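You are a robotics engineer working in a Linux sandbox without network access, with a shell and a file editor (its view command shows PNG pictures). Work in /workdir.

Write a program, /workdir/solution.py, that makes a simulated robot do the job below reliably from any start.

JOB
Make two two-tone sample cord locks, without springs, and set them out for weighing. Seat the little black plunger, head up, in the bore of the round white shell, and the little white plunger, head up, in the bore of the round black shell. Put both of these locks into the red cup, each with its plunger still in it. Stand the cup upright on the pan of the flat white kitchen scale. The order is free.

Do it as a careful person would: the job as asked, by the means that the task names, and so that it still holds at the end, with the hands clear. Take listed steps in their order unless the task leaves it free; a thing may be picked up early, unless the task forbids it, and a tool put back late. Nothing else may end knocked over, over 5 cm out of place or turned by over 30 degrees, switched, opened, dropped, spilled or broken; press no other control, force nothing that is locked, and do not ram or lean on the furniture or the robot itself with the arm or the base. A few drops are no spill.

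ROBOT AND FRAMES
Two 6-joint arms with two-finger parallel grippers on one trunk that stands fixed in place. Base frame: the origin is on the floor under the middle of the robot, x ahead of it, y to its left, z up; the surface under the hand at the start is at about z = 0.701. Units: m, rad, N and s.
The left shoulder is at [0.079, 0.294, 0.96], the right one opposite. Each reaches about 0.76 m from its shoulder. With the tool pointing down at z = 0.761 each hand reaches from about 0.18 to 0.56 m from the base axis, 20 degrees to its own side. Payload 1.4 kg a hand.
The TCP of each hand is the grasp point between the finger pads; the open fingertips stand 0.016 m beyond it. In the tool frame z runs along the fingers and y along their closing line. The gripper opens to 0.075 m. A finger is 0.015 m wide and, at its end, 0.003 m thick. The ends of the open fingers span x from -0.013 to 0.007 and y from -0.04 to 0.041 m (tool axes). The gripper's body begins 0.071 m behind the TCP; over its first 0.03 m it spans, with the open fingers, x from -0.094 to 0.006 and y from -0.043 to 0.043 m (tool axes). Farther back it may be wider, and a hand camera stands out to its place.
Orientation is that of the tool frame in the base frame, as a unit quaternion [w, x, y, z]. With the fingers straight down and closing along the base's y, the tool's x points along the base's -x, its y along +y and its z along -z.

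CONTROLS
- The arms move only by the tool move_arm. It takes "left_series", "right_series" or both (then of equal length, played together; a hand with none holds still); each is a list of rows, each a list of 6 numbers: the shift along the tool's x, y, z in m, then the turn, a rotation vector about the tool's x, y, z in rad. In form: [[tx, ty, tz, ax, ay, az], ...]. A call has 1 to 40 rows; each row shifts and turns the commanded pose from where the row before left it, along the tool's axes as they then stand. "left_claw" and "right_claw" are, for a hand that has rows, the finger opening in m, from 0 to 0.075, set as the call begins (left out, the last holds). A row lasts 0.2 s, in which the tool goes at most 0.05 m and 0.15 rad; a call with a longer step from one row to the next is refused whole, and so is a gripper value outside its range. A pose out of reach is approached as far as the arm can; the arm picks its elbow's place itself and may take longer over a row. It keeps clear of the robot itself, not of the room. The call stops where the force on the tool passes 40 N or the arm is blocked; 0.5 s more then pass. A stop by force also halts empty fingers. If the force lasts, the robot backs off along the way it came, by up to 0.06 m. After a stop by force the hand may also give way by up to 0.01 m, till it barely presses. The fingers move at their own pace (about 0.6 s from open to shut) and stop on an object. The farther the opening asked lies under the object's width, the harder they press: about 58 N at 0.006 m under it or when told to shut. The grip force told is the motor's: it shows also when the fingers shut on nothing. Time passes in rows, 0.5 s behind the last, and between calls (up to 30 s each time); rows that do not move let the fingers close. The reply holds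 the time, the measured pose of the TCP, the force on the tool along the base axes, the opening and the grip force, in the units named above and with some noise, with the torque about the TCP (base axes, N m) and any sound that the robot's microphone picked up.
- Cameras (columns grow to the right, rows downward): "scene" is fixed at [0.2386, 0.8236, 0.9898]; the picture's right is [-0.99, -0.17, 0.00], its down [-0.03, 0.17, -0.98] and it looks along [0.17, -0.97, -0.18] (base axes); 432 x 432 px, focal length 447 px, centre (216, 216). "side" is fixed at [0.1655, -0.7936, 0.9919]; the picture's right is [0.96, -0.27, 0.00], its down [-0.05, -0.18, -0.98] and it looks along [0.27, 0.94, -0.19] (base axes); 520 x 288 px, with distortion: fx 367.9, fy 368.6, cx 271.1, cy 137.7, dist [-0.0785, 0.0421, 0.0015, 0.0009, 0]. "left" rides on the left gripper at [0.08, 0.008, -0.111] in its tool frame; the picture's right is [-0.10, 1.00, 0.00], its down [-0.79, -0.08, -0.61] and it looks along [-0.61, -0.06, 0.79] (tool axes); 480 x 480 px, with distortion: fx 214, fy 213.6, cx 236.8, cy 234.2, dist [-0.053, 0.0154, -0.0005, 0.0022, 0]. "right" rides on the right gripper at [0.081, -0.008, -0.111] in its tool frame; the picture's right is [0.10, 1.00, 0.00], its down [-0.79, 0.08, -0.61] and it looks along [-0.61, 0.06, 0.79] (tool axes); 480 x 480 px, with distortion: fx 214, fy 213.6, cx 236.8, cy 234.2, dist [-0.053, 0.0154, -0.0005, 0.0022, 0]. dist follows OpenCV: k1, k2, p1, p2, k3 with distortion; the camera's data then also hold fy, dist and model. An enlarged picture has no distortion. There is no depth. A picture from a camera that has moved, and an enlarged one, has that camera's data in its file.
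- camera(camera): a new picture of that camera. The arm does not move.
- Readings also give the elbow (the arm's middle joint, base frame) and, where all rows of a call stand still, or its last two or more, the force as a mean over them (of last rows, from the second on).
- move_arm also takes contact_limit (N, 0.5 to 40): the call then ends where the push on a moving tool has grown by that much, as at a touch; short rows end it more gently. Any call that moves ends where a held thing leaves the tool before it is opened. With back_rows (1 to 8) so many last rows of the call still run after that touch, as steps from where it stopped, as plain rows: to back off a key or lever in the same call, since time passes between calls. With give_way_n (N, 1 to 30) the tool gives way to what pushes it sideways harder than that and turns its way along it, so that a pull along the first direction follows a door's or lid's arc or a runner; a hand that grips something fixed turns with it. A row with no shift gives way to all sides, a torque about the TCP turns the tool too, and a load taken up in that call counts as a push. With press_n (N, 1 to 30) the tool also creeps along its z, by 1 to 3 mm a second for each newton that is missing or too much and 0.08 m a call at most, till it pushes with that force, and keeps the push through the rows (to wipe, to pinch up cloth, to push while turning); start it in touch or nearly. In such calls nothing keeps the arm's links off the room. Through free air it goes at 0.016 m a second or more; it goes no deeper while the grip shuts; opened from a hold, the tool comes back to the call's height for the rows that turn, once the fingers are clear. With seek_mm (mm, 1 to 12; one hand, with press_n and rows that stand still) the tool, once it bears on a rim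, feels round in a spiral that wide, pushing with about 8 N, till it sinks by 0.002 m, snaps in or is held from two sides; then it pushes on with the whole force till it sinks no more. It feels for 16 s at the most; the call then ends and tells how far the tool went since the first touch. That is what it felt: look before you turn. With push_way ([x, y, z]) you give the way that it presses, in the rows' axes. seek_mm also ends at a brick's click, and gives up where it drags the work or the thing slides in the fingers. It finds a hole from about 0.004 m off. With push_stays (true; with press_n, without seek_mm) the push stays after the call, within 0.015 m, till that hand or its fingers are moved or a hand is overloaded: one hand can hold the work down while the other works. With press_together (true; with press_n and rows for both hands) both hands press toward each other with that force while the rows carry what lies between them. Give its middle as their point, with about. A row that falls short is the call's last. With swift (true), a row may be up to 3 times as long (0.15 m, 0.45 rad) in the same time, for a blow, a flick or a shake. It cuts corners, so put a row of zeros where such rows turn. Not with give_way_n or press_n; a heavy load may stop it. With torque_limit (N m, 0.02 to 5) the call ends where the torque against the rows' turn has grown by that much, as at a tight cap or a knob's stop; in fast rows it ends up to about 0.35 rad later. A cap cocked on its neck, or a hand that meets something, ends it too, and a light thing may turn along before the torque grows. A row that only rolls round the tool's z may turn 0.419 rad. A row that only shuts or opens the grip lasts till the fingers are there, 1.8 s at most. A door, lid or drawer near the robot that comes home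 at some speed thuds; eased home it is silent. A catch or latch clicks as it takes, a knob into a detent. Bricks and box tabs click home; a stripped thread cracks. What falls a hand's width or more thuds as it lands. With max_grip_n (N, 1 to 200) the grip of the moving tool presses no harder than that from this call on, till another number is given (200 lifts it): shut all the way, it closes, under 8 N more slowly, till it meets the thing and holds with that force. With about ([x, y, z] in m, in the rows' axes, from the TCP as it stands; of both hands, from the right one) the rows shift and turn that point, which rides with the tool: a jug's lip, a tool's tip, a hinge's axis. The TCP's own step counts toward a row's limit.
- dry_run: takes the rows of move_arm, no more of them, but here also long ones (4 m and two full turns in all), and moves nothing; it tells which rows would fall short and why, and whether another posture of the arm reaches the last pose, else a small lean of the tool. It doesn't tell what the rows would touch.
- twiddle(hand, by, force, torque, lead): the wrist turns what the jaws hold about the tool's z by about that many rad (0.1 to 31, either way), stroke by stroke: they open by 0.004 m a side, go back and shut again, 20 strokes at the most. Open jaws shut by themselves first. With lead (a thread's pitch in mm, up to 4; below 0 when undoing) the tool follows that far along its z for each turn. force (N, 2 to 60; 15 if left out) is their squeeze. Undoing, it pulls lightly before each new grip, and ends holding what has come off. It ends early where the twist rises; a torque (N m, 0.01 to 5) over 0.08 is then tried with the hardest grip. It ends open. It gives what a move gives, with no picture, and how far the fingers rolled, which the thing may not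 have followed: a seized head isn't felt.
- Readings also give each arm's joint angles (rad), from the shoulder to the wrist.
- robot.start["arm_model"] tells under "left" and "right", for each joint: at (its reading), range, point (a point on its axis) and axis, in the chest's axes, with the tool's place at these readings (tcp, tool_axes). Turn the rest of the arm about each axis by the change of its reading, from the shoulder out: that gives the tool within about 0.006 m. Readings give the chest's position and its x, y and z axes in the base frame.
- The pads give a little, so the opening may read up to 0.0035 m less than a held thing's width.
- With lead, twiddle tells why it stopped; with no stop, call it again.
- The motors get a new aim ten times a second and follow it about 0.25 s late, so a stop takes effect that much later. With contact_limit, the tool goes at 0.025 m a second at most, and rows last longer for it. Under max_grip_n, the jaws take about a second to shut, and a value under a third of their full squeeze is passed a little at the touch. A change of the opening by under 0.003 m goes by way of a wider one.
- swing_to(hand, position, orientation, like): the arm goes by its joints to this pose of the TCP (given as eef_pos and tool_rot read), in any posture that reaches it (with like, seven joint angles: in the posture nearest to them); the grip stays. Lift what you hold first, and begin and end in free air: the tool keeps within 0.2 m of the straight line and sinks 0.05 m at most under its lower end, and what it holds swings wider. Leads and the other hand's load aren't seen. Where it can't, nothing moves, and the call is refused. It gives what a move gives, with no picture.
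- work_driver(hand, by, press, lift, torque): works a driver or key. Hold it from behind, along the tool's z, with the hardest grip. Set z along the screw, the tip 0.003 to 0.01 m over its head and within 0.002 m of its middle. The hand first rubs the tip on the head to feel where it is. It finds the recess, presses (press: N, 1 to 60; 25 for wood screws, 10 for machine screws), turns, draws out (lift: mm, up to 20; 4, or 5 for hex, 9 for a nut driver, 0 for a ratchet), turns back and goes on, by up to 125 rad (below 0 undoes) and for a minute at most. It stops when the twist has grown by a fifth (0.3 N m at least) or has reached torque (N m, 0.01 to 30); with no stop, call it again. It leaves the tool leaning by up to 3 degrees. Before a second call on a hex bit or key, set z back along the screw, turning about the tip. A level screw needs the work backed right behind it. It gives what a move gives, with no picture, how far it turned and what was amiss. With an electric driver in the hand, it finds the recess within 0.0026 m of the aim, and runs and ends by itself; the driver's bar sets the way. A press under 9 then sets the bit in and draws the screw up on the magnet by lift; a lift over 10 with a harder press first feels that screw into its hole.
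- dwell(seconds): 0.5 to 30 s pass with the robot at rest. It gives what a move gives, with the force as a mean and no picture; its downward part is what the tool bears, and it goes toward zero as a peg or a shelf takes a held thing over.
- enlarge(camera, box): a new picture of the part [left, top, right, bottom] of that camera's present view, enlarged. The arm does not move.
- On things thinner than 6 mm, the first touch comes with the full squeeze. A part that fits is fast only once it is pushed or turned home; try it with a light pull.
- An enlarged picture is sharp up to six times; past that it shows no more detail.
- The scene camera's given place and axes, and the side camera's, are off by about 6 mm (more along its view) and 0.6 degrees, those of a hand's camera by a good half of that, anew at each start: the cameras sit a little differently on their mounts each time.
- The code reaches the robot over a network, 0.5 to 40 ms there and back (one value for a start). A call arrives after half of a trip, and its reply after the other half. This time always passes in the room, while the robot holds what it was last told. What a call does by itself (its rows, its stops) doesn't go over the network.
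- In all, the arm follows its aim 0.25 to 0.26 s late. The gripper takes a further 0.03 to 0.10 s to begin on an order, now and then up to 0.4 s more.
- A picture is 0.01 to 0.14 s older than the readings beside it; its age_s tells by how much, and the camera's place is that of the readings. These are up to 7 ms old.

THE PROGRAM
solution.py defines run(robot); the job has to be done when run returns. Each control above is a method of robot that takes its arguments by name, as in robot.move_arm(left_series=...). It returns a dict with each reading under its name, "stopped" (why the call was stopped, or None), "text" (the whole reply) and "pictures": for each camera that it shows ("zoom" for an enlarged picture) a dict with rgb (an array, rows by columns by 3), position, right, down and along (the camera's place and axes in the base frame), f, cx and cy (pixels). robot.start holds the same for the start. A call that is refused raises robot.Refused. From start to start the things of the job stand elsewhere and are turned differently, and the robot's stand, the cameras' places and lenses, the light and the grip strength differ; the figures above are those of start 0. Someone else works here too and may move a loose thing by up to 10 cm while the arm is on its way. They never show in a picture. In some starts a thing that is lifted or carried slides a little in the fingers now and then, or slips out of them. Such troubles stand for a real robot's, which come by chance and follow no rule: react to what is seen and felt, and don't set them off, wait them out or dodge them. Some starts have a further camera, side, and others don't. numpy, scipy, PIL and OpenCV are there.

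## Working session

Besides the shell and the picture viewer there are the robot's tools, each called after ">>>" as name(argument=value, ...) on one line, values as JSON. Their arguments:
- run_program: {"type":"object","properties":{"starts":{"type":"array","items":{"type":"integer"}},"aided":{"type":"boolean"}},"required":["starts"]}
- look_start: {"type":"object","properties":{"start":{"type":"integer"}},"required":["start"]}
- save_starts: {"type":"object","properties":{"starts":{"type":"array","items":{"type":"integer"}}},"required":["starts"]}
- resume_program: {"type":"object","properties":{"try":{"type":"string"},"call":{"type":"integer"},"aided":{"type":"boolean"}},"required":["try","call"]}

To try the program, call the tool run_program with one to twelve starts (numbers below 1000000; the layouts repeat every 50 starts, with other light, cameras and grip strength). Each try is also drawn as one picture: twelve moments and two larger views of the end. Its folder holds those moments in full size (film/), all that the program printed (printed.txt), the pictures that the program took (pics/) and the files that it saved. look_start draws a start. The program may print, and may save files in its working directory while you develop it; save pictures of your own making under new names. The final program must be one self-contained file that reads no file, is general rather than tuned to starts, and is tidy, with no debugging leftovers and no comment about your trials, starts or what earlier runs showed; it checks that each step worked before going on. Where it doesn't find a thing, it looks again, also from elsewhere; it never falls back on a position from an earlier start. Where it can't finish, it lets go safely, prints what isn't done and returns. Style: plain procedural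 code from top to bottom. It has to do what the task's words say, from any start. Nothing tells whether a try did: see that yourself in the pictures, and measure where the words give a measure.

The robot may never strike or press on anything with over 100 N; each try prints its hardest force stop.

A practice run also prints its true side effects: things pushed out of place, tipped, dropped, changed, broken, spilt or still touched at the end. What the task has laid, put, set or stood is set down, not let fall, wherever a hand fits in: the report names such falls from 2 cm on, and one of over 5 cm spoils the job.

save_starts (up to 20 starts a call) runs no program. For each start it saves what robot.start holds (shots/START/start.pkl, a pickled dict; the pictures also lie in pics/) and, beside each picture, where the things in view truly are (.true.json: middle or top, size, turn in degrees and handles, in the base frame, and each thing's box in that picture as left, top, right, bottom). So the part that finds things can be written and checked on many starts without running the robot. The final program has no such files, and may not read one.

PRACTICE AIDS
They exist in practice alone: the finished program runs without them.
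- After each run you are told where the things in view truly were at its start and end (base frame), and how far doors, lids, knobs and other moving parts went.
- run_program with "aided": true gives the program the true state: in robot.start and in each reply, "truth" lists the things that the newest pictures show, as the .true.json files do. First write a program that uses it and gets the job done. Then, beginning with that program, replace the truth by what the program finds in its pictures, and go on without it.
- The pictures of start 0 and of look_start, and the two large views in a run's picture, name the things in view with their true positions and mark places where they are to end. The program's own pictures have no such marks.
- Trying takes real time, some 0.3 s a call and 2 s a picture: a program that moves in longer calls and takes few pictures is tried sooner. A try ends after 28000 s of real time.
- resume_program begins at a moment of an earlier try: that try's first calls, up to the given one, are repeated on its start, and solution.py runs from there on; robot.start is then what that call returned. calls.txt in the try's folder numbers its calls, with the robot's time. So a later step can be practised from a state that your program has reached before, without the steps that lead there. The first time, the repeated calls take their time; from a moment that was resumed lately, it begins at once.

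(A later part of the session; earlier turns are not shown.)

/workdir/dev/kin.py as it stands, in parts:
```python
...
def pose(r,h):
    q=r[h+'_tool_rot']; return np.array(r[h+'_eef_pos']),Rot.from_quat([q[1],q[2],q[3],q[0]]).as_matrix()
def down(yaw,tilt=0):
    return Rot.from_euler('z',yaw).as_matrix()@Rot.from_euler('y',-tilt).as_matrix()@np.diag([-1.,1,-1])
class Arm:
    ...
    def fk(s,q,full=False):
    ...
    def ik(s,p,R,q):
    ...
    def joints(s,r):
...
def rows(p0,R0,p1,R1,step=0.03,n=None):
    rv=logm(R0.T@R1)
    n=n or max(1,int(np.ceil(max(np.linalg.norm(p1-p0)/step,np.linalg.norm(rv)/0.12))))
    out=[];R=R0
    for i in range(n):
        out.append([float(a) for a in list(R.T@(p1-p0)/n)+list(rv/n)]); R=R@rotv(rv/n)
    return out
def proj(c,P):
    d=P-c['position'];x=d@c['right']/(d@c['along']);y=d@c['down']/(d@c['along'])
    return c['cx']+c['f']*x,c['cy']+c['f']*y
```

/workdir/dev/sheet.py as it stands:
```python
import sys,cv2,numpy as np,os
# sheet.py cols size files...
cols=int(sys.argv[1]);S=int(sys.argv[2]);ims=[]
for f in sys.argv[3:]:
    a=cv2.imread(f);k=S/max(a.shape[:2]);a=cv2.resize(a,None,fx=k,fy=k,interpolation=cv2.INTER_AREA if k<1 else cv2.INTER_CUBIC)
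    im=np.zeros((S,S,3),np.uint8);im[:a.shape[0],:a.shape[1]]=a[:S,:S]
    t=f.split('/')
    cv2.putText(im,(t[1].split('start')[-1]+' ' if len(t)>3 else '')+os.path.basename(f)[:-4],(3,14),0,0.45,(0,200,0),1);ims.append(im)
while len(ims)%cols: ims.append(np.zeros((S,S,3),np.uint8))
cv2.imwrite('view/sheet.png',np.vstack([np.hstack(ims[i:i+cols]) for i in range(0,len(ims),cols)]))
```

```bash
cd /workdir; head -48 runs/008_start0/printed.txt | cut -c1-300
```

```text
go [ 1.5 10.6 -5.3 -6.8  0.9 -7.4] err [ 1.4  0.  -2.7] [-2.7, 2.5, 1.6]
zero [ 1.5 10.7 -5.5 -5.1  0.9 -7.4] err [ 1.2  0.  -2.8] [-2.0, 3.3, 0.7]
zero [ 1.5 10.7 -5.5 -5.1  0.9 -7.4] err [ 1.2  0.  -2.8] [-2.5, 2.3, 0.0]
zero [ 1.4 10.7 -5.5 -5.1  0.9 -7.4] err [ 1.1 -0.  -2.8] [-1.5, 2.4, 1.0]
zero [ 0.9  9.5 -4.9 -5.   0.7 -7.3] err [ 1.1  0.  -2.8] [-1.5, 2.3, 0.3]
zero [ 0.8  9.5 -4.9 -4.9  0.8 -7.3] err [ 1.  -0.1 -2.8] [-1.0, 2.6, 0.1]
zero [ 0.8  9.5 -4.9 -4.9  0.8 -7.3] err [ 1.  -0.1 -2.8] [-2.5, 2.6, 1.2]
zero [ 0.7  9.5 -4.8 -4.9  0.8 -7.3] err [ 0.9 -0.1 -2.8] [-2.4, 1.8, 1.4]
zero [ 0.7  9.5 -4.8 -4.9  0.8 -7.3] err [ 0.9 -0.1 -2.8] [-2.2, 3.1, 1.9]
zero [ 0.7  9.5 -4.8 -4.8  0.8 -7.3] err [ 0.9 -0.2 -2.8] [-2.5, 2.8, 0.4]
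zero [ 0.7  9.  -3.5 -5.3  0.8 -7.3] err [ 0.9 -0.2 -2.8] [-2.1, 2.0, 1.5]
dwell [ 0.5  9.  -3.2 -4.9  0.9 -7.4] err [ 0.5 -0.4 -2.7] [-2.0, 2.4, 0.3]
dwell [ 0.4  9.  -3.1 -4.9  1.  -7.4] err [ 0.4 -0.5 -2.7] [-1.4, 3.2, 1.6]
dwell [ 0.4  9.  -3.  -4.8  1.  -7.4] err [ 0.3 -0.5 -2.6] [-1.6, 1.7, 1.3]
dwell [ 0.3  8.9 -3.  -4.7  1.  -7.4] err [ 0.2 -0.5 -2.5] [-1.1, 2.0, 1.7]
cycle [ 2.  12.6  2.7 -7.5  0.7  2.7] err [-2.5  0.9 -4.9] [-0.3, 0.1, 1.7]
cycle [ 3.6 10.7  3.6 -5.   0.9  4.7] err [-2.6  1.4 -4.1] [0.5, 0.5, 2.3]
cycle [ 2.1  9.1  4.1 -2.8  0.6  2.7] err [-3.2  1.  -3.6] [0.3, 0.1, 1.0]
cycle [ 5.6 11.2  4.  -4.9  0.8  6.7] err [-3.1  2.3 -4.5] [0.4, 0.7, 1.8]
cycle [ 2.  12.7  7.4 -9.8  0.7  2.7] err [-3.8  0.9 -5.9] [0.9, -0.1, 1.7]
cycle [-1.  16.3  7.  -9.9  0.7 -0.3] err [-4.3 -0.3 -6.9] [1.0, 0.7, 1.5]
cycle [ 2.1 16.2  2.  -7.9  0.6  2.7] err [-2.7  1.  -6. ] [-1.1, 1.4, 1.9]
cycle [ 3.5 17.9  1.8 -9.9  0.9  2.6] err [-2.5  1.2 -6.5] [1.2, 1.4, 2.1]
cycle [  2.   18.2   2.2 -11.8   0.7   2.7] err [-2.4  1.  -6.8] [-0.2, 0.8, 1.2]
cycle [ 3.3 15.8  1.8 -6.9  1.   4.6] err [-2.7  1.2 -5.7] [-1.4, 1.9, 2.1]
cycle [  1.8  18.3  -0.2 -10.1   0.8   2.7] err [-1.6  0.7 -6.6] [1.2, 0.4, 2.6]
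cycle [ 5.7 16.7 -1.3 -6.5  0.8  6.7] err [-2.   2.3 -5.7] [0.1, 1.0, 2.3]
  up [ -7.4  -9.8 -11.1  -1.6  -2.1  -8.1] err [ 6.8 -3.   5. ] [-0.8, -1.2, -3.6]
swing [ 3.7 12.5  4.3 -6.8  0.8  2.7] err [-3.1  1.5 -5.1] [-1.1, 1.8, 2.7]
  up [ -8.2 -19.4  -9.1   7.2  -2.2  -9. ] err [ 6.1 -3.2  8.1] [1.6, -0.9, -2.6]
swing [ 3.9 14.5  5.4 -4.7 -1.3  2.7] err [-4.6  1.9 -5.9] [-2.3, 1.9, 2.8]
  up [ -8.7 -14.7  -9.3   2.2  -1.9  -9.1] err [ 6.4 -3.7  6.5] [-0.2, -1.0, -3.4]
swing [ 3.2 14.2  5.3 -4.7 -1.   0.6] err [-4.5  1.3 -5.6] [-1.6, 3.0, 3.5]
  up [ -5.2 -19.5  -0.3  -2.   -2.2  -6. ] err [ 5.  -1.9  6.4] [-2.5, 1.2, -1.9]
swing [ 5.2 16.   9.1 -4.7 -1.   2.6] err [-6.4  2.1 -6.7] [0.1, 0.5, 2.4]
  up [ -7.3 -14.2  -5.1  -1.9  -2.1  -8.1] err [ 5.6 -3.   5.3] [0.6, -0.5, -2.5]
swing [ 5.2 12.7  9.2 -4.9 -1.   2.6] err [-5.6  2.1 -6. ] [-0.7, 2.1, 2.3]
  up [ -3.4 -16.5  -5.   -1.6  -2.1  -6.1] err [ 5.9 -1.5  6.2] [0.1, -0.3, -1.8]
swing [ 2.  12.3  8.9 -3.  -1.3  0.7] err [-5.8  1.2 -5.6] [-0.1, 1.8, 2.9]
  up [ -3.5 -19.1  -6.7   7.4  -2.   -6.1] err [ 5.1 -1.5  7.6] [0.2, -0.8, -3.6]
swing [ 5.1 14.4  5.5 -1.5 -0.9  4.6] err [-5.5  2.2 -5.6] [-0.6, 1.7, 2.6]
  up [ -6.9 -16.2  -8.7   2.4  -2.3  -8. ] err [ 6.3 -2.6  6.8] [0.3, -1.9, -3.0]
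swing [ 5.5 16.4  3.8  1.8 -1.1  4.6] err [-5.6  2.5 -6.2] [0.6, 0.4, 2.4]
clock: 68.2
left_eef_pos: [0.3494, 0.0546, 0.7617]
left_tool_rot: [0.057, 0.351, 0.934, -0.021]
left_contact_force: [0.6, 0.4, 2.4]
left_ft_torque: [0.04, 0.06, -0.05]
```

```bash
cd /workdir; cat dev/kin.py > solution.py; cat >> solution.py <<'E'
import pickle
np.set_printoptions(linewidth=200,suppress=True,precision=1)
def run(robot):
    r=robot.start
    r=robot.move_arm(right_series=rows(*pose(r,'right'),np.array([0.3,-0.4,0.98]),down(0)))
    h='left';A=Arm(robot.start,h)
    qc=A.at.copy();p,R=A.fk(qc)
    def path(pts,**k):
        nonlocal p,R,r,qc
        rs=[]
        for p1,R1,n in pts:
            rs+=rows(p,R,p1,R1,n=n);p,R=p1,R1
        r=robot.move_arm(**{h+'_series':rs},**k);qc=A.ik(p,R,qc)
    sc=robot.start['pictures']['scene']
    P=sc['position']+0.42*sc['along']+[0,0,-0.02]
    def zoom(cam,c,P,w):
        u,v=proj(c,P);return robot.enlarge(camera=cam,box=[int(u-w),int(v-w),int(u+w),int(v+w)])
    path([(P,down(0.17),15)],left_claw=0.01)
    zoom('scene',sc,P+[0.02,0,0.06],110);zoom('scene',sc,P,36)
    path([(P,down(0.17-1.57),15)])
    zoom('scene',sc,P+[0.0,0,0.06],110);zoom('scene',sc,P,36)
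    path([(P,down(0),15)])
    out=[]
    for o in (0.0,0.01,0.02,0.04):
        path([(P,down(0),3)],left_claw=o)
        out.append((r['left_opening'],pose(r,h),robot.enlarge(camera=h,box=[195,170,275,250])['pictures']['zoom']))
        print(r['left_opening'])
    # noise probe: keep the roll joint and the wrist pitch sliding
    for n,step in ((1,0.01),(5,0.01),(1,0.05)):
        for i in range(14):
            q=qc+np.array([0,0,0,0.3*step,0,step])*(1 if n==1 else -1)
            path([(*A.fk(q),n)])
            print(n,step,1000*(qc-A.joints(r)))
    pickle.dump(out,open('log.pkl','wb'))
E
```

```text
(no output)
```

>>> run_program(starts=[0])

```text
start 0: the program ran to its end; ended at 60 s after 58 calls; force stops 0; side effects: none; picture: runs/009_start0/film.png
truly, at the start (base frame, m): cord lock plunger middle [0.312, -0.017, 0.709], turned -18.0 degrees; shell bore top [0.344, 0.056, 0.702], turned -69.0 degrees; cord lock plunger middle [0.287, -0.134, 0.709], turned 135.0 degrees; shell bore top [0.244, 0.106, 0.702], turned -97.0 degrees; cord lock shell middle [0.244, 0.106, 0.709], turned -97.0 degrees; red cup for rejects middle [0.46, 0.14, 0.734], turned -90.0 degrees; cord lock shell middle [0.344, 0.056, 0.709], turned -69.0 degrees; kitchen scale pan top [0.658, 0.11, 0.719], turned -90.0 degrees; cord lock middle [0.458, 0.279, 0.718], turned 20.0 degrees; cord lock middle [0.473, 0.259, 0.718], turned -3.0 degrees; captive push button middle [0.459, 0.301, 0.724], slid to -0.0 (shut 0.0, open 0.003); cord lock middle [0.491, 0.259, 0.718], turned -14.0 degrees; cord lock middle [0.459, 0.301, 0.717], turned -157.0 degrees; captive push button middle [0.493, 0.266, 0.716], slid to -0.0 (shut 0.0, open 0.003); cord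 lock middle [0.489, 0.298, 0.718], turned 122.0 degrees; cord lock middle [0.463, 0.326, 0.718], turned 151.0 degrees
truly, at the end (base frame, m): cord lock plunger middle [0.312, -0.017, 0.709], turned -18.0 degrees; shell bore top [0.344, 0.056, 0.702], turned -69.0 degrees; cord lock plunger middle [0.287, -0.134, 0.709], turned 135.0 degrees; shell bore top [0.244, 0.106, 0.702], turned -97.0 degrees; cord lock shell middle [0.244, 0.106, 0.709], turned -97.0 degrees; red cup for rejects middle [0.46, 0.14, 0.734], turned -90.0 degrees; cord lock shell middle [0.344, 0.056, 0.709], turned -69.0 degrees; kitchen scale pan top [0.658, 0.11, 0.719], turned -90.0 degrees; captive push button middle [0.459, 0.301, 0.724], slid to -0.0 (shut 0.0, open 0.003); cord lock middle [0.463, 0.326, 0.718], turned 151.0 degrees; cord lock middle [0.459, 0.301, 0.717], turned -157.0 degrees; cord lock middle [0.477, 0.348, 0.718], turned -66.0 degrees; cord lock middle [0.458, 0.279, 0.718], turned 20.0 degrees; captive push button middle [0.483, 0.353, 0.716], slid to -0.0 (shut 0.0, open 0.003); cord lock middle [0.482, 0.324, 0.718], turned 180.0 degrees; captive push button middle [0.5, 0.333, 0.724], slid to -0.0 (shut 0.0, open 0.003)
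truly, parts that move: captive push button slides from 0 (shut) to 3 (open) mm: -0 at the start, -0 to -0 on the way, -0 at the end
0.0
0.01
0.02
0.04
1 0.01 [-7.1  6.3 -5.4 -1.6 -3.3  0.8]
1 0.01 [-7.4  6.5 -5.1  1.5 -2.1  2.8]
1 0.01 [-7.2  6.4 -4.9 -1.2 -2.2  1.8]
1 0.01 [-7.2  6.5 -5.2  3.5 -2.2  2.8]
1 0.01 [-7.   6.6 -4.8  1.6 -2.3  4.8]
1 0.01 [-6.9  6.6 -4.7  0.9 -2.4  3.9]
1 0.01 [-5.4  6.5 -4.9  0.7 -2.1  6.8]
1 0.01 [-3.6  6.6 -4.9  1.6 -2.   4.7]
1 0.01 [-3.5  6.7 -4.9  1.6 -2.1  3.7]
1 0.01 [-3.5  6.4 -5.   0.7 -2.   5.7]
1 0.01 [-3.7  4.9 -3.   0.2 -1.9  4.7]
1 0.01 [-3.5  4.4 -1.5 -1.8 -2.1  4.7]
1 0.01 [-3.3  4.4 -1.6  1.1 -2.1  3.7]
1 0.01 [-3.5  4.4 -1.5  4.2 -2.   5.7]
5 0.01 [-3.5  6.2 -3.4  1.5 -2.  -3.3]
5 0.01 [-3.3  4.7 -3.2 -0.7 -2.2 -7.2]
5 0.01 [-3.6  4.6 -3.  -4.5 -2.  -9.3]
5 0.01 [-3.7  4.6 -3.  -7.4 -2.  -8.3]
5 0.01 [-3.2  4.8 -2.8 -7.5 -2.3 -9.2]
5 0.01 [ -3.3   4.7  -3.2  -3.7  -2.1 -11.2]
5 0.01 [ -3.5   4.7  -3.3  -6.8  -2.1 -10.3]
5 0.01 [ -3.4   4.6  -3.3  -4.7  -2.1 -13.3]
5 0.01 [ -3.4   4.5  -3.2  -9.5  -2.1 -16.2]
5 0.01 [ -3.5   4.4  -3.   -6.2  -2.  -14.2]
5 0.01 [ -3.4   4.4  -3.1  -9.4  -2.1 -15.2]
5 0.01 [ -3.5   6.2  -5.7  -7.7  -2.  -13.3]
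5 0.01 [ -3.7   6.3  -5.6 -10.7  -1.9 -16.3]
5 0.01 [ -5.5   6.3  -5.3 -10.5  -2.1 -17.3]
1 0.05 [-3.5  6.2 -5.4 -3.5 -2.  -6.3]
1 0.05 [-3.6  6.5 -5.4 -2.7 -2.  -5.3]
1 0.05 [-5.2  6.  -5.5 -5.4 -2.2 -0.2]
1 0.05 [-2.7  6.4 -5.5 -4.7 -1.9 -2.3]
1 0.05 [-2.2  6.2 -5.2 -6.3 -0.3 -0.2]
1 0.05 [-2.4  4.7 -4.7 -9.3 -0.1  2.7]
1 0.05 [-2.3  4.4 -3.3 -8.5 -2.2  0.8]
1 0.05 [-2.4  6.2 -3.6 -8.6 -2.1 -0.2]
1 0.05 [-2.4  4.5 -3.8 -1.1 -2.1 -0.2]
1 0.05 [-3.4  6.3 -3.7 -6.8 -0.1  0.8]
1 0.05 [-3.5  4.7 -3.4 -5.9 -2.  -3.3]
1 0.05 [-2.1  4.5 -3.3 -4.6 -0.3 -6.2]
1 0.05 [-7.2  4.5 -3.4 -7.8 -2.2 -5.2]
1 0.05 [-5.6  4.5 -3.2 -5.5 -1.9 -3.3]
```

```bash
cd /workdir; head -12 runs/009_start0/printed.txt | cut -c1-300; python3 dev/sheet.py 4 480 $(ls runs/009_start0/pics/*zoom.png)
```

```text
0.0
0.01
0.02
0.04
1 0.01 [-7.1  6.3 -5.4 -1.6 -3.3  0.8]
1 0.01 [-7.4  6.5 -5.1  1.5 -2.1  2.8]
1 0.01 [-7.2  6.4 -4.9 -1.2 -2.2  1.8]
1 0.01 [-7.2  6.5 -5.2  3.5 -2.2  2.8]
1 0.01 [-7.   6.6 -4.8  1.6 -2.3  4.8]
1 0.01 [-6.9  6.6 -4.7  0.9 -2.4  3.9]
1 0.01 [-5.4  6.5 -4.9  0.7 -2.1  6.8]
1 0.01 [-3.6  6.6 -4.9  1.6 -2.   4.7]
```

View /workdir/view/sheet.png

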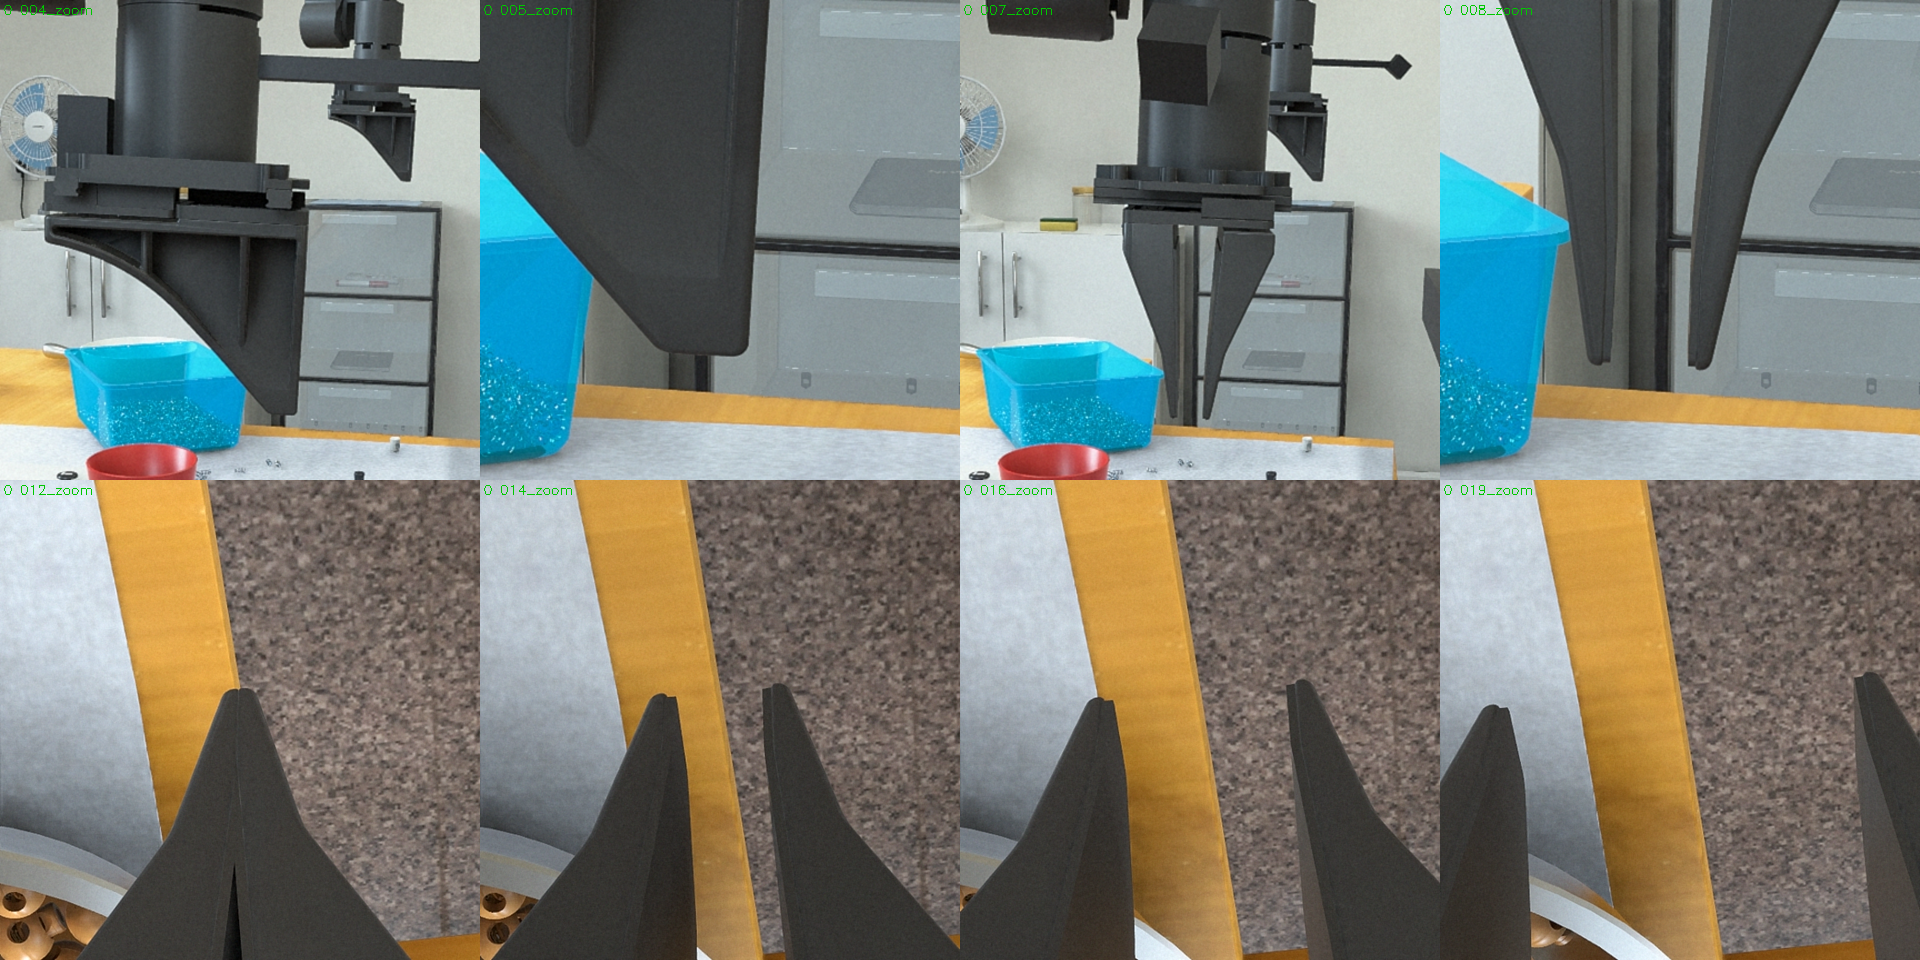

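```bash
cd /workdir; mkdir -p dev/src
cat > dev/src/10_kin.py <<'E'
import cv2
import numpy as np
from scipy import ndimage
from scipy.spatial.transform import Rotation

HANDS = ("left", "right")
JOINTS = [0, 1, 3, 4, 5, 6]  # the six joints that move, among the seven that are read
UP = np.array([0.0, 0.0, 1.0])
TIP = 0.016  # the fingertips' place along the tool's z


# ---------------------------------------------------------------- geometry

def unit(v):
    return v / np.linalg.norm(v)


def turn(rotvec):
    return cv2.Rodrigues(np.asarray(rotvec, float))[0]


def turn_vector(matrix):
    return Rotation.from_matrix(matrix).as_rotvec()


def wrap(angle):
    return (angle + np.pi) % (2 * np.pi) - np.pi


def heading(yaw):
    return np.array([np.cos(yaw), np.sin(yaw), 0.0])


def tool_axes(yaw, tilt=0.0, roll=0.0):
    """Fingers down, camera looking toward yaw; tilt leans the fingers that way, roll sideways."""
    return turn([0, 0, yaw]) @ turn([roll, 0, 0]) @ turn([0, -tilt, 0]) @ np.diag([-1.0, 1.0, -1.0])


# ---------------------------------------------------------------- kinematics

def make_arm(start, hand):
    model = start["arm_model"][hand]
    chest = np.array(start["chest position"])
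    axes = np.array(model["axis"])[JOINTS]
    at = np.array(model["at"])[JOINTS]
    return {
        "hand": hand,
        "at": at,
        "range": np.array(model["range"])[JOINTS],
        "points": np.array(model["point"])[JOINTS] + chest,
        "axes": axes / np.linalg.norm(axes, axis=1, keepdims=True),
        "tcp": np.array(model["tcp"]) + chest,
        "tool": Rotation.from_matrix(np.array(model["tool_axes"]).T).as_matrix(),
        "q": at.copy(),  # joint angles as read
        "aim": at.copy(),  # where the motors are believed to aim
        "band": np.array([4.5, 12.0, 6.0, 6.0, 6.0, 6.0]) * 1e-3,  # lag of a sliding joint
        "side": np.zeros(6),  # the way each joint last slid
    }


def forward(arm, q):
    """The TCP's place and axes, and the Jacobian, at joint angles q."""
    rot, shift, points, axes = np.eye(3), np.zeros(3), [], []
    for point, axis, angle in zip(arm["points"], arm["axes"], q - arm["at"]):
        points.append(rot @ point + shift)
        axes.append(rot @ axis)
        step = turn(axis * angle)
        shift = shift + rot @ (point - step @ point)
        rot = rot @ step
    place = rot @ arm["tcp"] + shift
    axes = np.array(axes)
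    return place, rot @ arm["tool"], np.vstack([np.cross(axes, place - np.array(points)).T, axes.T])


def inverse(arm, place, axes, seed=None, margin=0.03):
    """Joint angles for a pose of the TCP, or None if it is out of reach."""
    if seed is None:
        away = place - arm["points"][0]
        bearing = np.arctan2(away[1], away[0])
        sign = arm["axes"][0][2]
        twist = wrap(np.arctan2(axes[1, 1], axes[0, 1]) - np.pi / 2 - bearing)
        seed = np.array([sign * bearing, 0.7, 1.6, 0.6, 1.57, -sign * twist])
    q = np.array(seed, float)
    for _ in range(30):
        p, rot, jacobian = forward(arm, q)
        error = np.r_[place - p, cv2.Rodrigues(axes @ rot.T)[0].ravel()]
        if np.abs(error).max() < 2e-5:
            low, high = arm["range"].T
            return q if np.all(q > low + margin) and np.all(q < high - margin) and q[2] > 0.55 else None
        step = np.linalg.solve(jacobian.T @ jacobian + 1e-5 * np.eye(6), jacobian.T @ error)
        q += step * min(1.0, 0.4 / np.abs(step).max())
    return None


def read_joints(arm, reply):
    """The joint readings, refined by the finer reading of the TCP."""
    read = np.array(reply[arm["hand"] + "_joint angles"])[JOINTS]
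    place, _, jacobian = forward(arm, read)
    system = np.vstack([jacobian[:3] / 1.2e-4, np.eye(6) / 3e-4])
    target = np.r_[(np.array(reply[arm["hand"] + "_eef_pos"]) - place) / 1.2e-4, np.zeros(6)]
    return read + np.linalg.lstsq(system, target, rcond=None)[0]
E
python3 - <<'E'
import pickle,numpy as np
exec(open('/workdir/dev/src/10_kin.py').read())
st=pickle.load(open('/workdir/shots/0/start.pkl','rb'))
np.set_printoptions(precision=3,suppress=True)
import time
for h in HANDS:
    a=make_arm(st,h);sg=1 if h=='left' else -1
    for r in (0.2,0.3,0.4,0.45,0.48,0.5,0.52,0.55,0.6):
        out=[]
        for tw,tl in ((0,0),(1.0,0),(-1.0,0),(0,0.4)):
            b=-0.7*sg;P=np.array([0.06,0.3*sg,0.735])+r*heading(b)
            t=time.time();out.append(inverse(a,P,tool_axes(b+tw,tl)))
        print(h,r,*out)
print(time.time()-t)
E
```

```text
left 0.2 [0.701 0.429 2.482 0.231 1.571 0.001] [0.537 0.392 2.555 0.195 1.571 0.837] [ 0.865  0.392  2.555  0.195  1.571 -0.835] [ 0.701  0.233  2.883 -0.375  1.571  0.001]
left 0.3 [0.7   0.661 2.022 0.458 1.571 0.   ] [0.587 0.616 2.111 0.414 1.571 0.887] [ 0.814  0.616  2.111  0.414  1.571 -0.886] [ 0.701  0.443  2.47  -0.171  1.571  0.   ]
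left 0.4 [0.7   0.945 1.451 0.745 1.571 0.   ] [0.613 0.885 1.573 0.684 1.571 0.913] [ 0.787  0.885  1.573  0.684  1.571 -0.913] [0.7   0.674 2.008 0.06  1.571 0.   ]
left 0.45 [0.7   1.143 1.05  0.948 1.571 0.   ] [0.622 1.06  1.219 0.863 1.571 0.922] [ 0.778  1.06   1.219  0.863  1.571 -0.922] [0.7   0.805 1.742 0.194 1.571 0.   ]
left 0.48 [0.7   1.331 0.668 1.142 1.571 0.   ] [0.627 1.201 0.933 1.008 1.571 0.927] [ 0.774  1.201  0.933  1.008  1.571 -0.926] [0.7   0.894 1.563 0.284 1.571 0.   ]
left 0.5 None [0.63  1.341 0.648 1.152 1.571 0.93 ] [ 0.771  1.342  0.648  1.152  1.571 -0.929] [0.7   0.959 1.431 0.351 1.571 0.   ]
left 0.52 None None None [0.7   1.031 1.285 0.425 1.571 0.   ]
left 0.55 None None None [0.7   1.161 1.021 0.559 1.571 0.   ]
left 0.6 None None None None
right 0.2 [ 0.699  0.429  2.483  0.23   1.571 -0.001] [ 0.863  0.391  2.557  0.194  1.571 -0.837] [0.535 0.391 2.557 0.194 1.571 0.835] [ 0.699  0.233  2.885 -0.376  1.57  -0.001]
right 0.3 [ 0.699  0.66   2.024  0.457  1.571 -0.001] [ 0.813  0.616  2.113  0.413  1.571 -0.887] [0.585 0.616 2.113 0.413 1.571 0.885] [ 0.699  0.443  2.471 -0.172  1.57  -0.001]
right 0.4 [ 0.699  0.944  1.453  0.744  1.571 -0.001] [ 0.787  0.884  1.575  0.683  1.571 -0.913] [0.612 0.884 1.575 0.683 1.571 0.912] [ 0.699  0.673  2.01   0.059  1.57  -0.001]
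right 0.45 [ 0.7    1.142  1.054  0.946  1.571 -0.   ] [ 0.778  1.059  1.221  0.861  1.571 -0.922] [0.621 1.059 1.221 0.861 1.571 0.921] [ 0.699  0.805  1.744  0.193  1.57  -0.001]
right 0.48 [ 0.7    1.328  0.674  1.139  1.571 -0.   ] [ 0.773  1.199  0.937  1.006  1.571 -0.927] [0.626 1.2   0.936 1.006 1.571 0.926] [ 0.699  0.893  1.565  0.283  1.57  -0.   ]
right 0.5 None [ 0.77   1.338  0.654  1.149  1.571 -0.93 ] [0.629 1.338 0.654 1.149 1.571 0.929] [ 0.7    0.958  1.434  0.35   1.57  -0.   ]
right 0.52 None None None [ 0.7    1.03   1.288  0.424  1.57  -0.   ]
right 0.55 None None None [ 0.7    1.16   1.025  0.557  1.571 -0.   ]
right 0.6 None None None None
0.016691923141479492
```

```bash
cd /workdir; cat > dev/src/20_move.py <<'E'


# ---------------------------------------------------------------- moving

def pose(arm):
    return forward(arm, arm["q"])[:2]


def tips(arm):
    place, axes = pose(arm)
    return place + TIP * axes[:, 2]


def rows_between(arm, aims):
    """Rows that take the commanded pose through these sets of joint angles."""
    rows, (place, axes, _) = [], forward(arm, aims[0])
    for aim in aims[1:]:
        next_place, next_axes, _ = forward(arm, aim)
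        row = np.r_[axes.T @ (next_place - place), turn_vector(axes.T @ next_axes)]
        parts = int(np.ceil(max(np.linalg.norm(row[:3]) / 0.047, np.linalg.norm(row[3:]) / 0.145, 1e-9)))
        for part in range(parts):
            shift = turn(row[3:] * part / parts).T @ row[:3]
            rows.append([float(x) for x in np.r_[shift, row[3:]] / parts])
        place, axes = next_place, next_axes
    return rows


def play(job, arm, aims, claw=None, **options):
    """Sends the motors through these aims. A joint that slid tells where its aim really is."""
    hand, before = arm["hand"], arm["q"]
    rows = rows_between(arm, [arm["aim"]] + list(aims))
    if claw is not None:
        options[hand + "_claw"] = float(claw)
    for first in range(0, len(rows), 40):
        reply = job["robot"].move_arm(**{hand + "_series": rows[first:first + 40]}, **options)
        if reply["stopped"]:
            break
    job["reply"] = reply
    q, band = read_joints(arm, reply), arm["band"]
    arm["q"] = q
    last = aims[-1] - (aims[-2] if len(aims) > 1 else arm["aim"])
    way = np.sign(np.where(np.abs(last) > 2 * band, last, q - before))
    slid = np.abs(q - before) > 0.0035
    short = "out of reach" in reply["text"]
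    if reply["stopped"] or short:
        arm["aim"], arm["side"] = q.copy(), np.zeros(6)
    else:
        arm["aim"] = np.where(slid, q + way * band, np.clip(aims[-1], q - band, q + band))
        arm["side"] = np.where(slid, way, arm["side"])
    return not reply["stopped"] and not short


def follow(job, arm, path, **options):
    """Takes the joints along a path, leading each by its lag so that it ends where it should."""
    aims, last, lead = [], arm["q"], np.zeros(6)
    for q in path:
        step = q - last
        lead = np.where(np.abs(step) > 0.0012, np.sign(step) * arm["band"], lead)
        aims.append(q + lead)
        last = q
    return play(job, arm, aims, **options)


def line(arm, q, place, axes, stride=0.03):
    """Joint angles along a straight way of the TCP from q to a pose, or None."""
    from_place, from_axes, _ = forward(arm, q)
    rotation = turn_vector(from_axes.T @ axes)
    count = int(np.ceil(max(np.linalg.norm(place - from_place) / stride, np.linalg.norm(rotation) / 0.11, 1e-9)))
    path = []
    for share in np.arange(1, count + 1) / count:
        q = inverse(arm, from_place + share * (place - from_place), from_axes @ turn(share * rotation), q, 0.0)
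        if q is None:
            return None
        path.append(q)
    return path


def move_to(job, arm, place, axes, stride=0.03, **options):
    path = line(arm, arm["q"], place, axes, stride)
    return path is not None and follow(job, arm, path, **options)


def sweep(arm, start, end):
    """Joint angles along the straight way in joint space."""
    (p0, r0, _), (p1, r1, _) = forward(arm, start), forward(arm, end)
    count = max(np.linalg.norm(p1 - p0) / 0.035, np.linalg.norm(turn_vector(r0.T @ r1)) / 0.11, np.abs(end - start).max() / 0.15)
    count = int(np.ceil(count + 1e-9))
    return [start + (end - start) * step / count for step in range(1, count + 1)]


def set_claw(job, arm, opening, **options):
    """Opens or shuts the fingers, with every motor aiming at the place where its joint stands."""
    play(job, arm, [arm["q"]] * 3, claw=opening, **options)
    return job["reply"][arm["hand"] + "_opening"]
E
cat > dev/exp_data.py <<'E'

import pickle
np.set_printoptions(linewidth=200,suppress=True,precision=1)
def proj(c,P):
    d=P-c['position'];x=d@c['right']/(d@c['along']);y=d@c['down']/(d@c['along'])
    return c['cx']+c['f']*x,c['cy']+c['f']*y
def park(job,arm):
    sg=1 if arm['hand']=='left' else -1
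    p,R=pose(arm)
    if p[2]<0.85: move_to(job,arm,np.r_[p[:2],0.87],R)
    follow(job,arm,sweep(arm,arm['q'],inverse(arm,np.array([0.3,0.4*sg,0.97]),tool_axes(0.3*sg))))
def run(robot):
    job={'robot':robot};arms={h:make_arm(robot.start,h) for h in HANDS};out=[]
    things=[t for t in robot.start['truth'] if t['name'] in('cord lock plunger','cord lock shell')]
    for h in HANDS: park(job,arms[h])
    for h in HANDS:
        arm=arms[h];sg=1 if h=='left' else -1;first=True
        for t in things:
            P=np.array(t['centre'])
            if (P[1]>0)!=(h=='left'): continue
            away=P-arm['points'][0];b=np.arctan2(away[1],away[0]);r=np.hypot(*away[:2])
            R=tool_axes(b-sg*0.9,0) if r<0.49 else tool_axes(b,0.6)
            T=P+UP*0.025-TIP*R[:,2]
            q=inverse(arm,T+UP*0.08,R)
            if q is None: print('noik');continue
            ok=follow(job,arm,sweep(arm,arm['q'],q),claw=0.04)
            ok=ok and move_to(job,arm,T,R)
            if not ok: print([l for l in job['reply']['text'].split('\n') if 'reach' in l],job['reply']['stopped']);continue
            print(h,P,'err',(pose(arm)[0]-T)*1000)
            c=robot.camera(camera=h)['pictures'][h]
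            u,v=proj(c,P)
            z=robot.enlarge(camera=h,box=[int(u-40),int(v-35),int(u+40),int(v+45)])['pictures']['zoom']
            out.append(dict(h=h,t=t,q=arm['q'],full=c,zoom=z))
            if first:
                first=False;q0=arm['q'];E=[]
                for s in (-1,1,-1,1,-1,1):
                    aim=q0+np.array([s,s-1.3,s,s,s,s])*0.022
                    prev=arm['aim'];q1=arm['q']
                    play(job,arm,[aim])
                    if s*1 and len(E)>=0: E.append((np.abs(aim-prev)-np.abs(arm['q']-q1))/2+arm['band']*0)
                print('band',1000*np.mean(E[1:],axis=0),'sd',1000*np.std(E[1:],axis=0))
            move_to(job,arm,T+UP*0.08,R)
        park(job,arm)
    pickle.dump(out,open('log.pkl','wb'))
E
cat dev/src/10_kin.py dev/src/20_move.py dev/exp_data.py > solution.py
```

```text
(no output)
```

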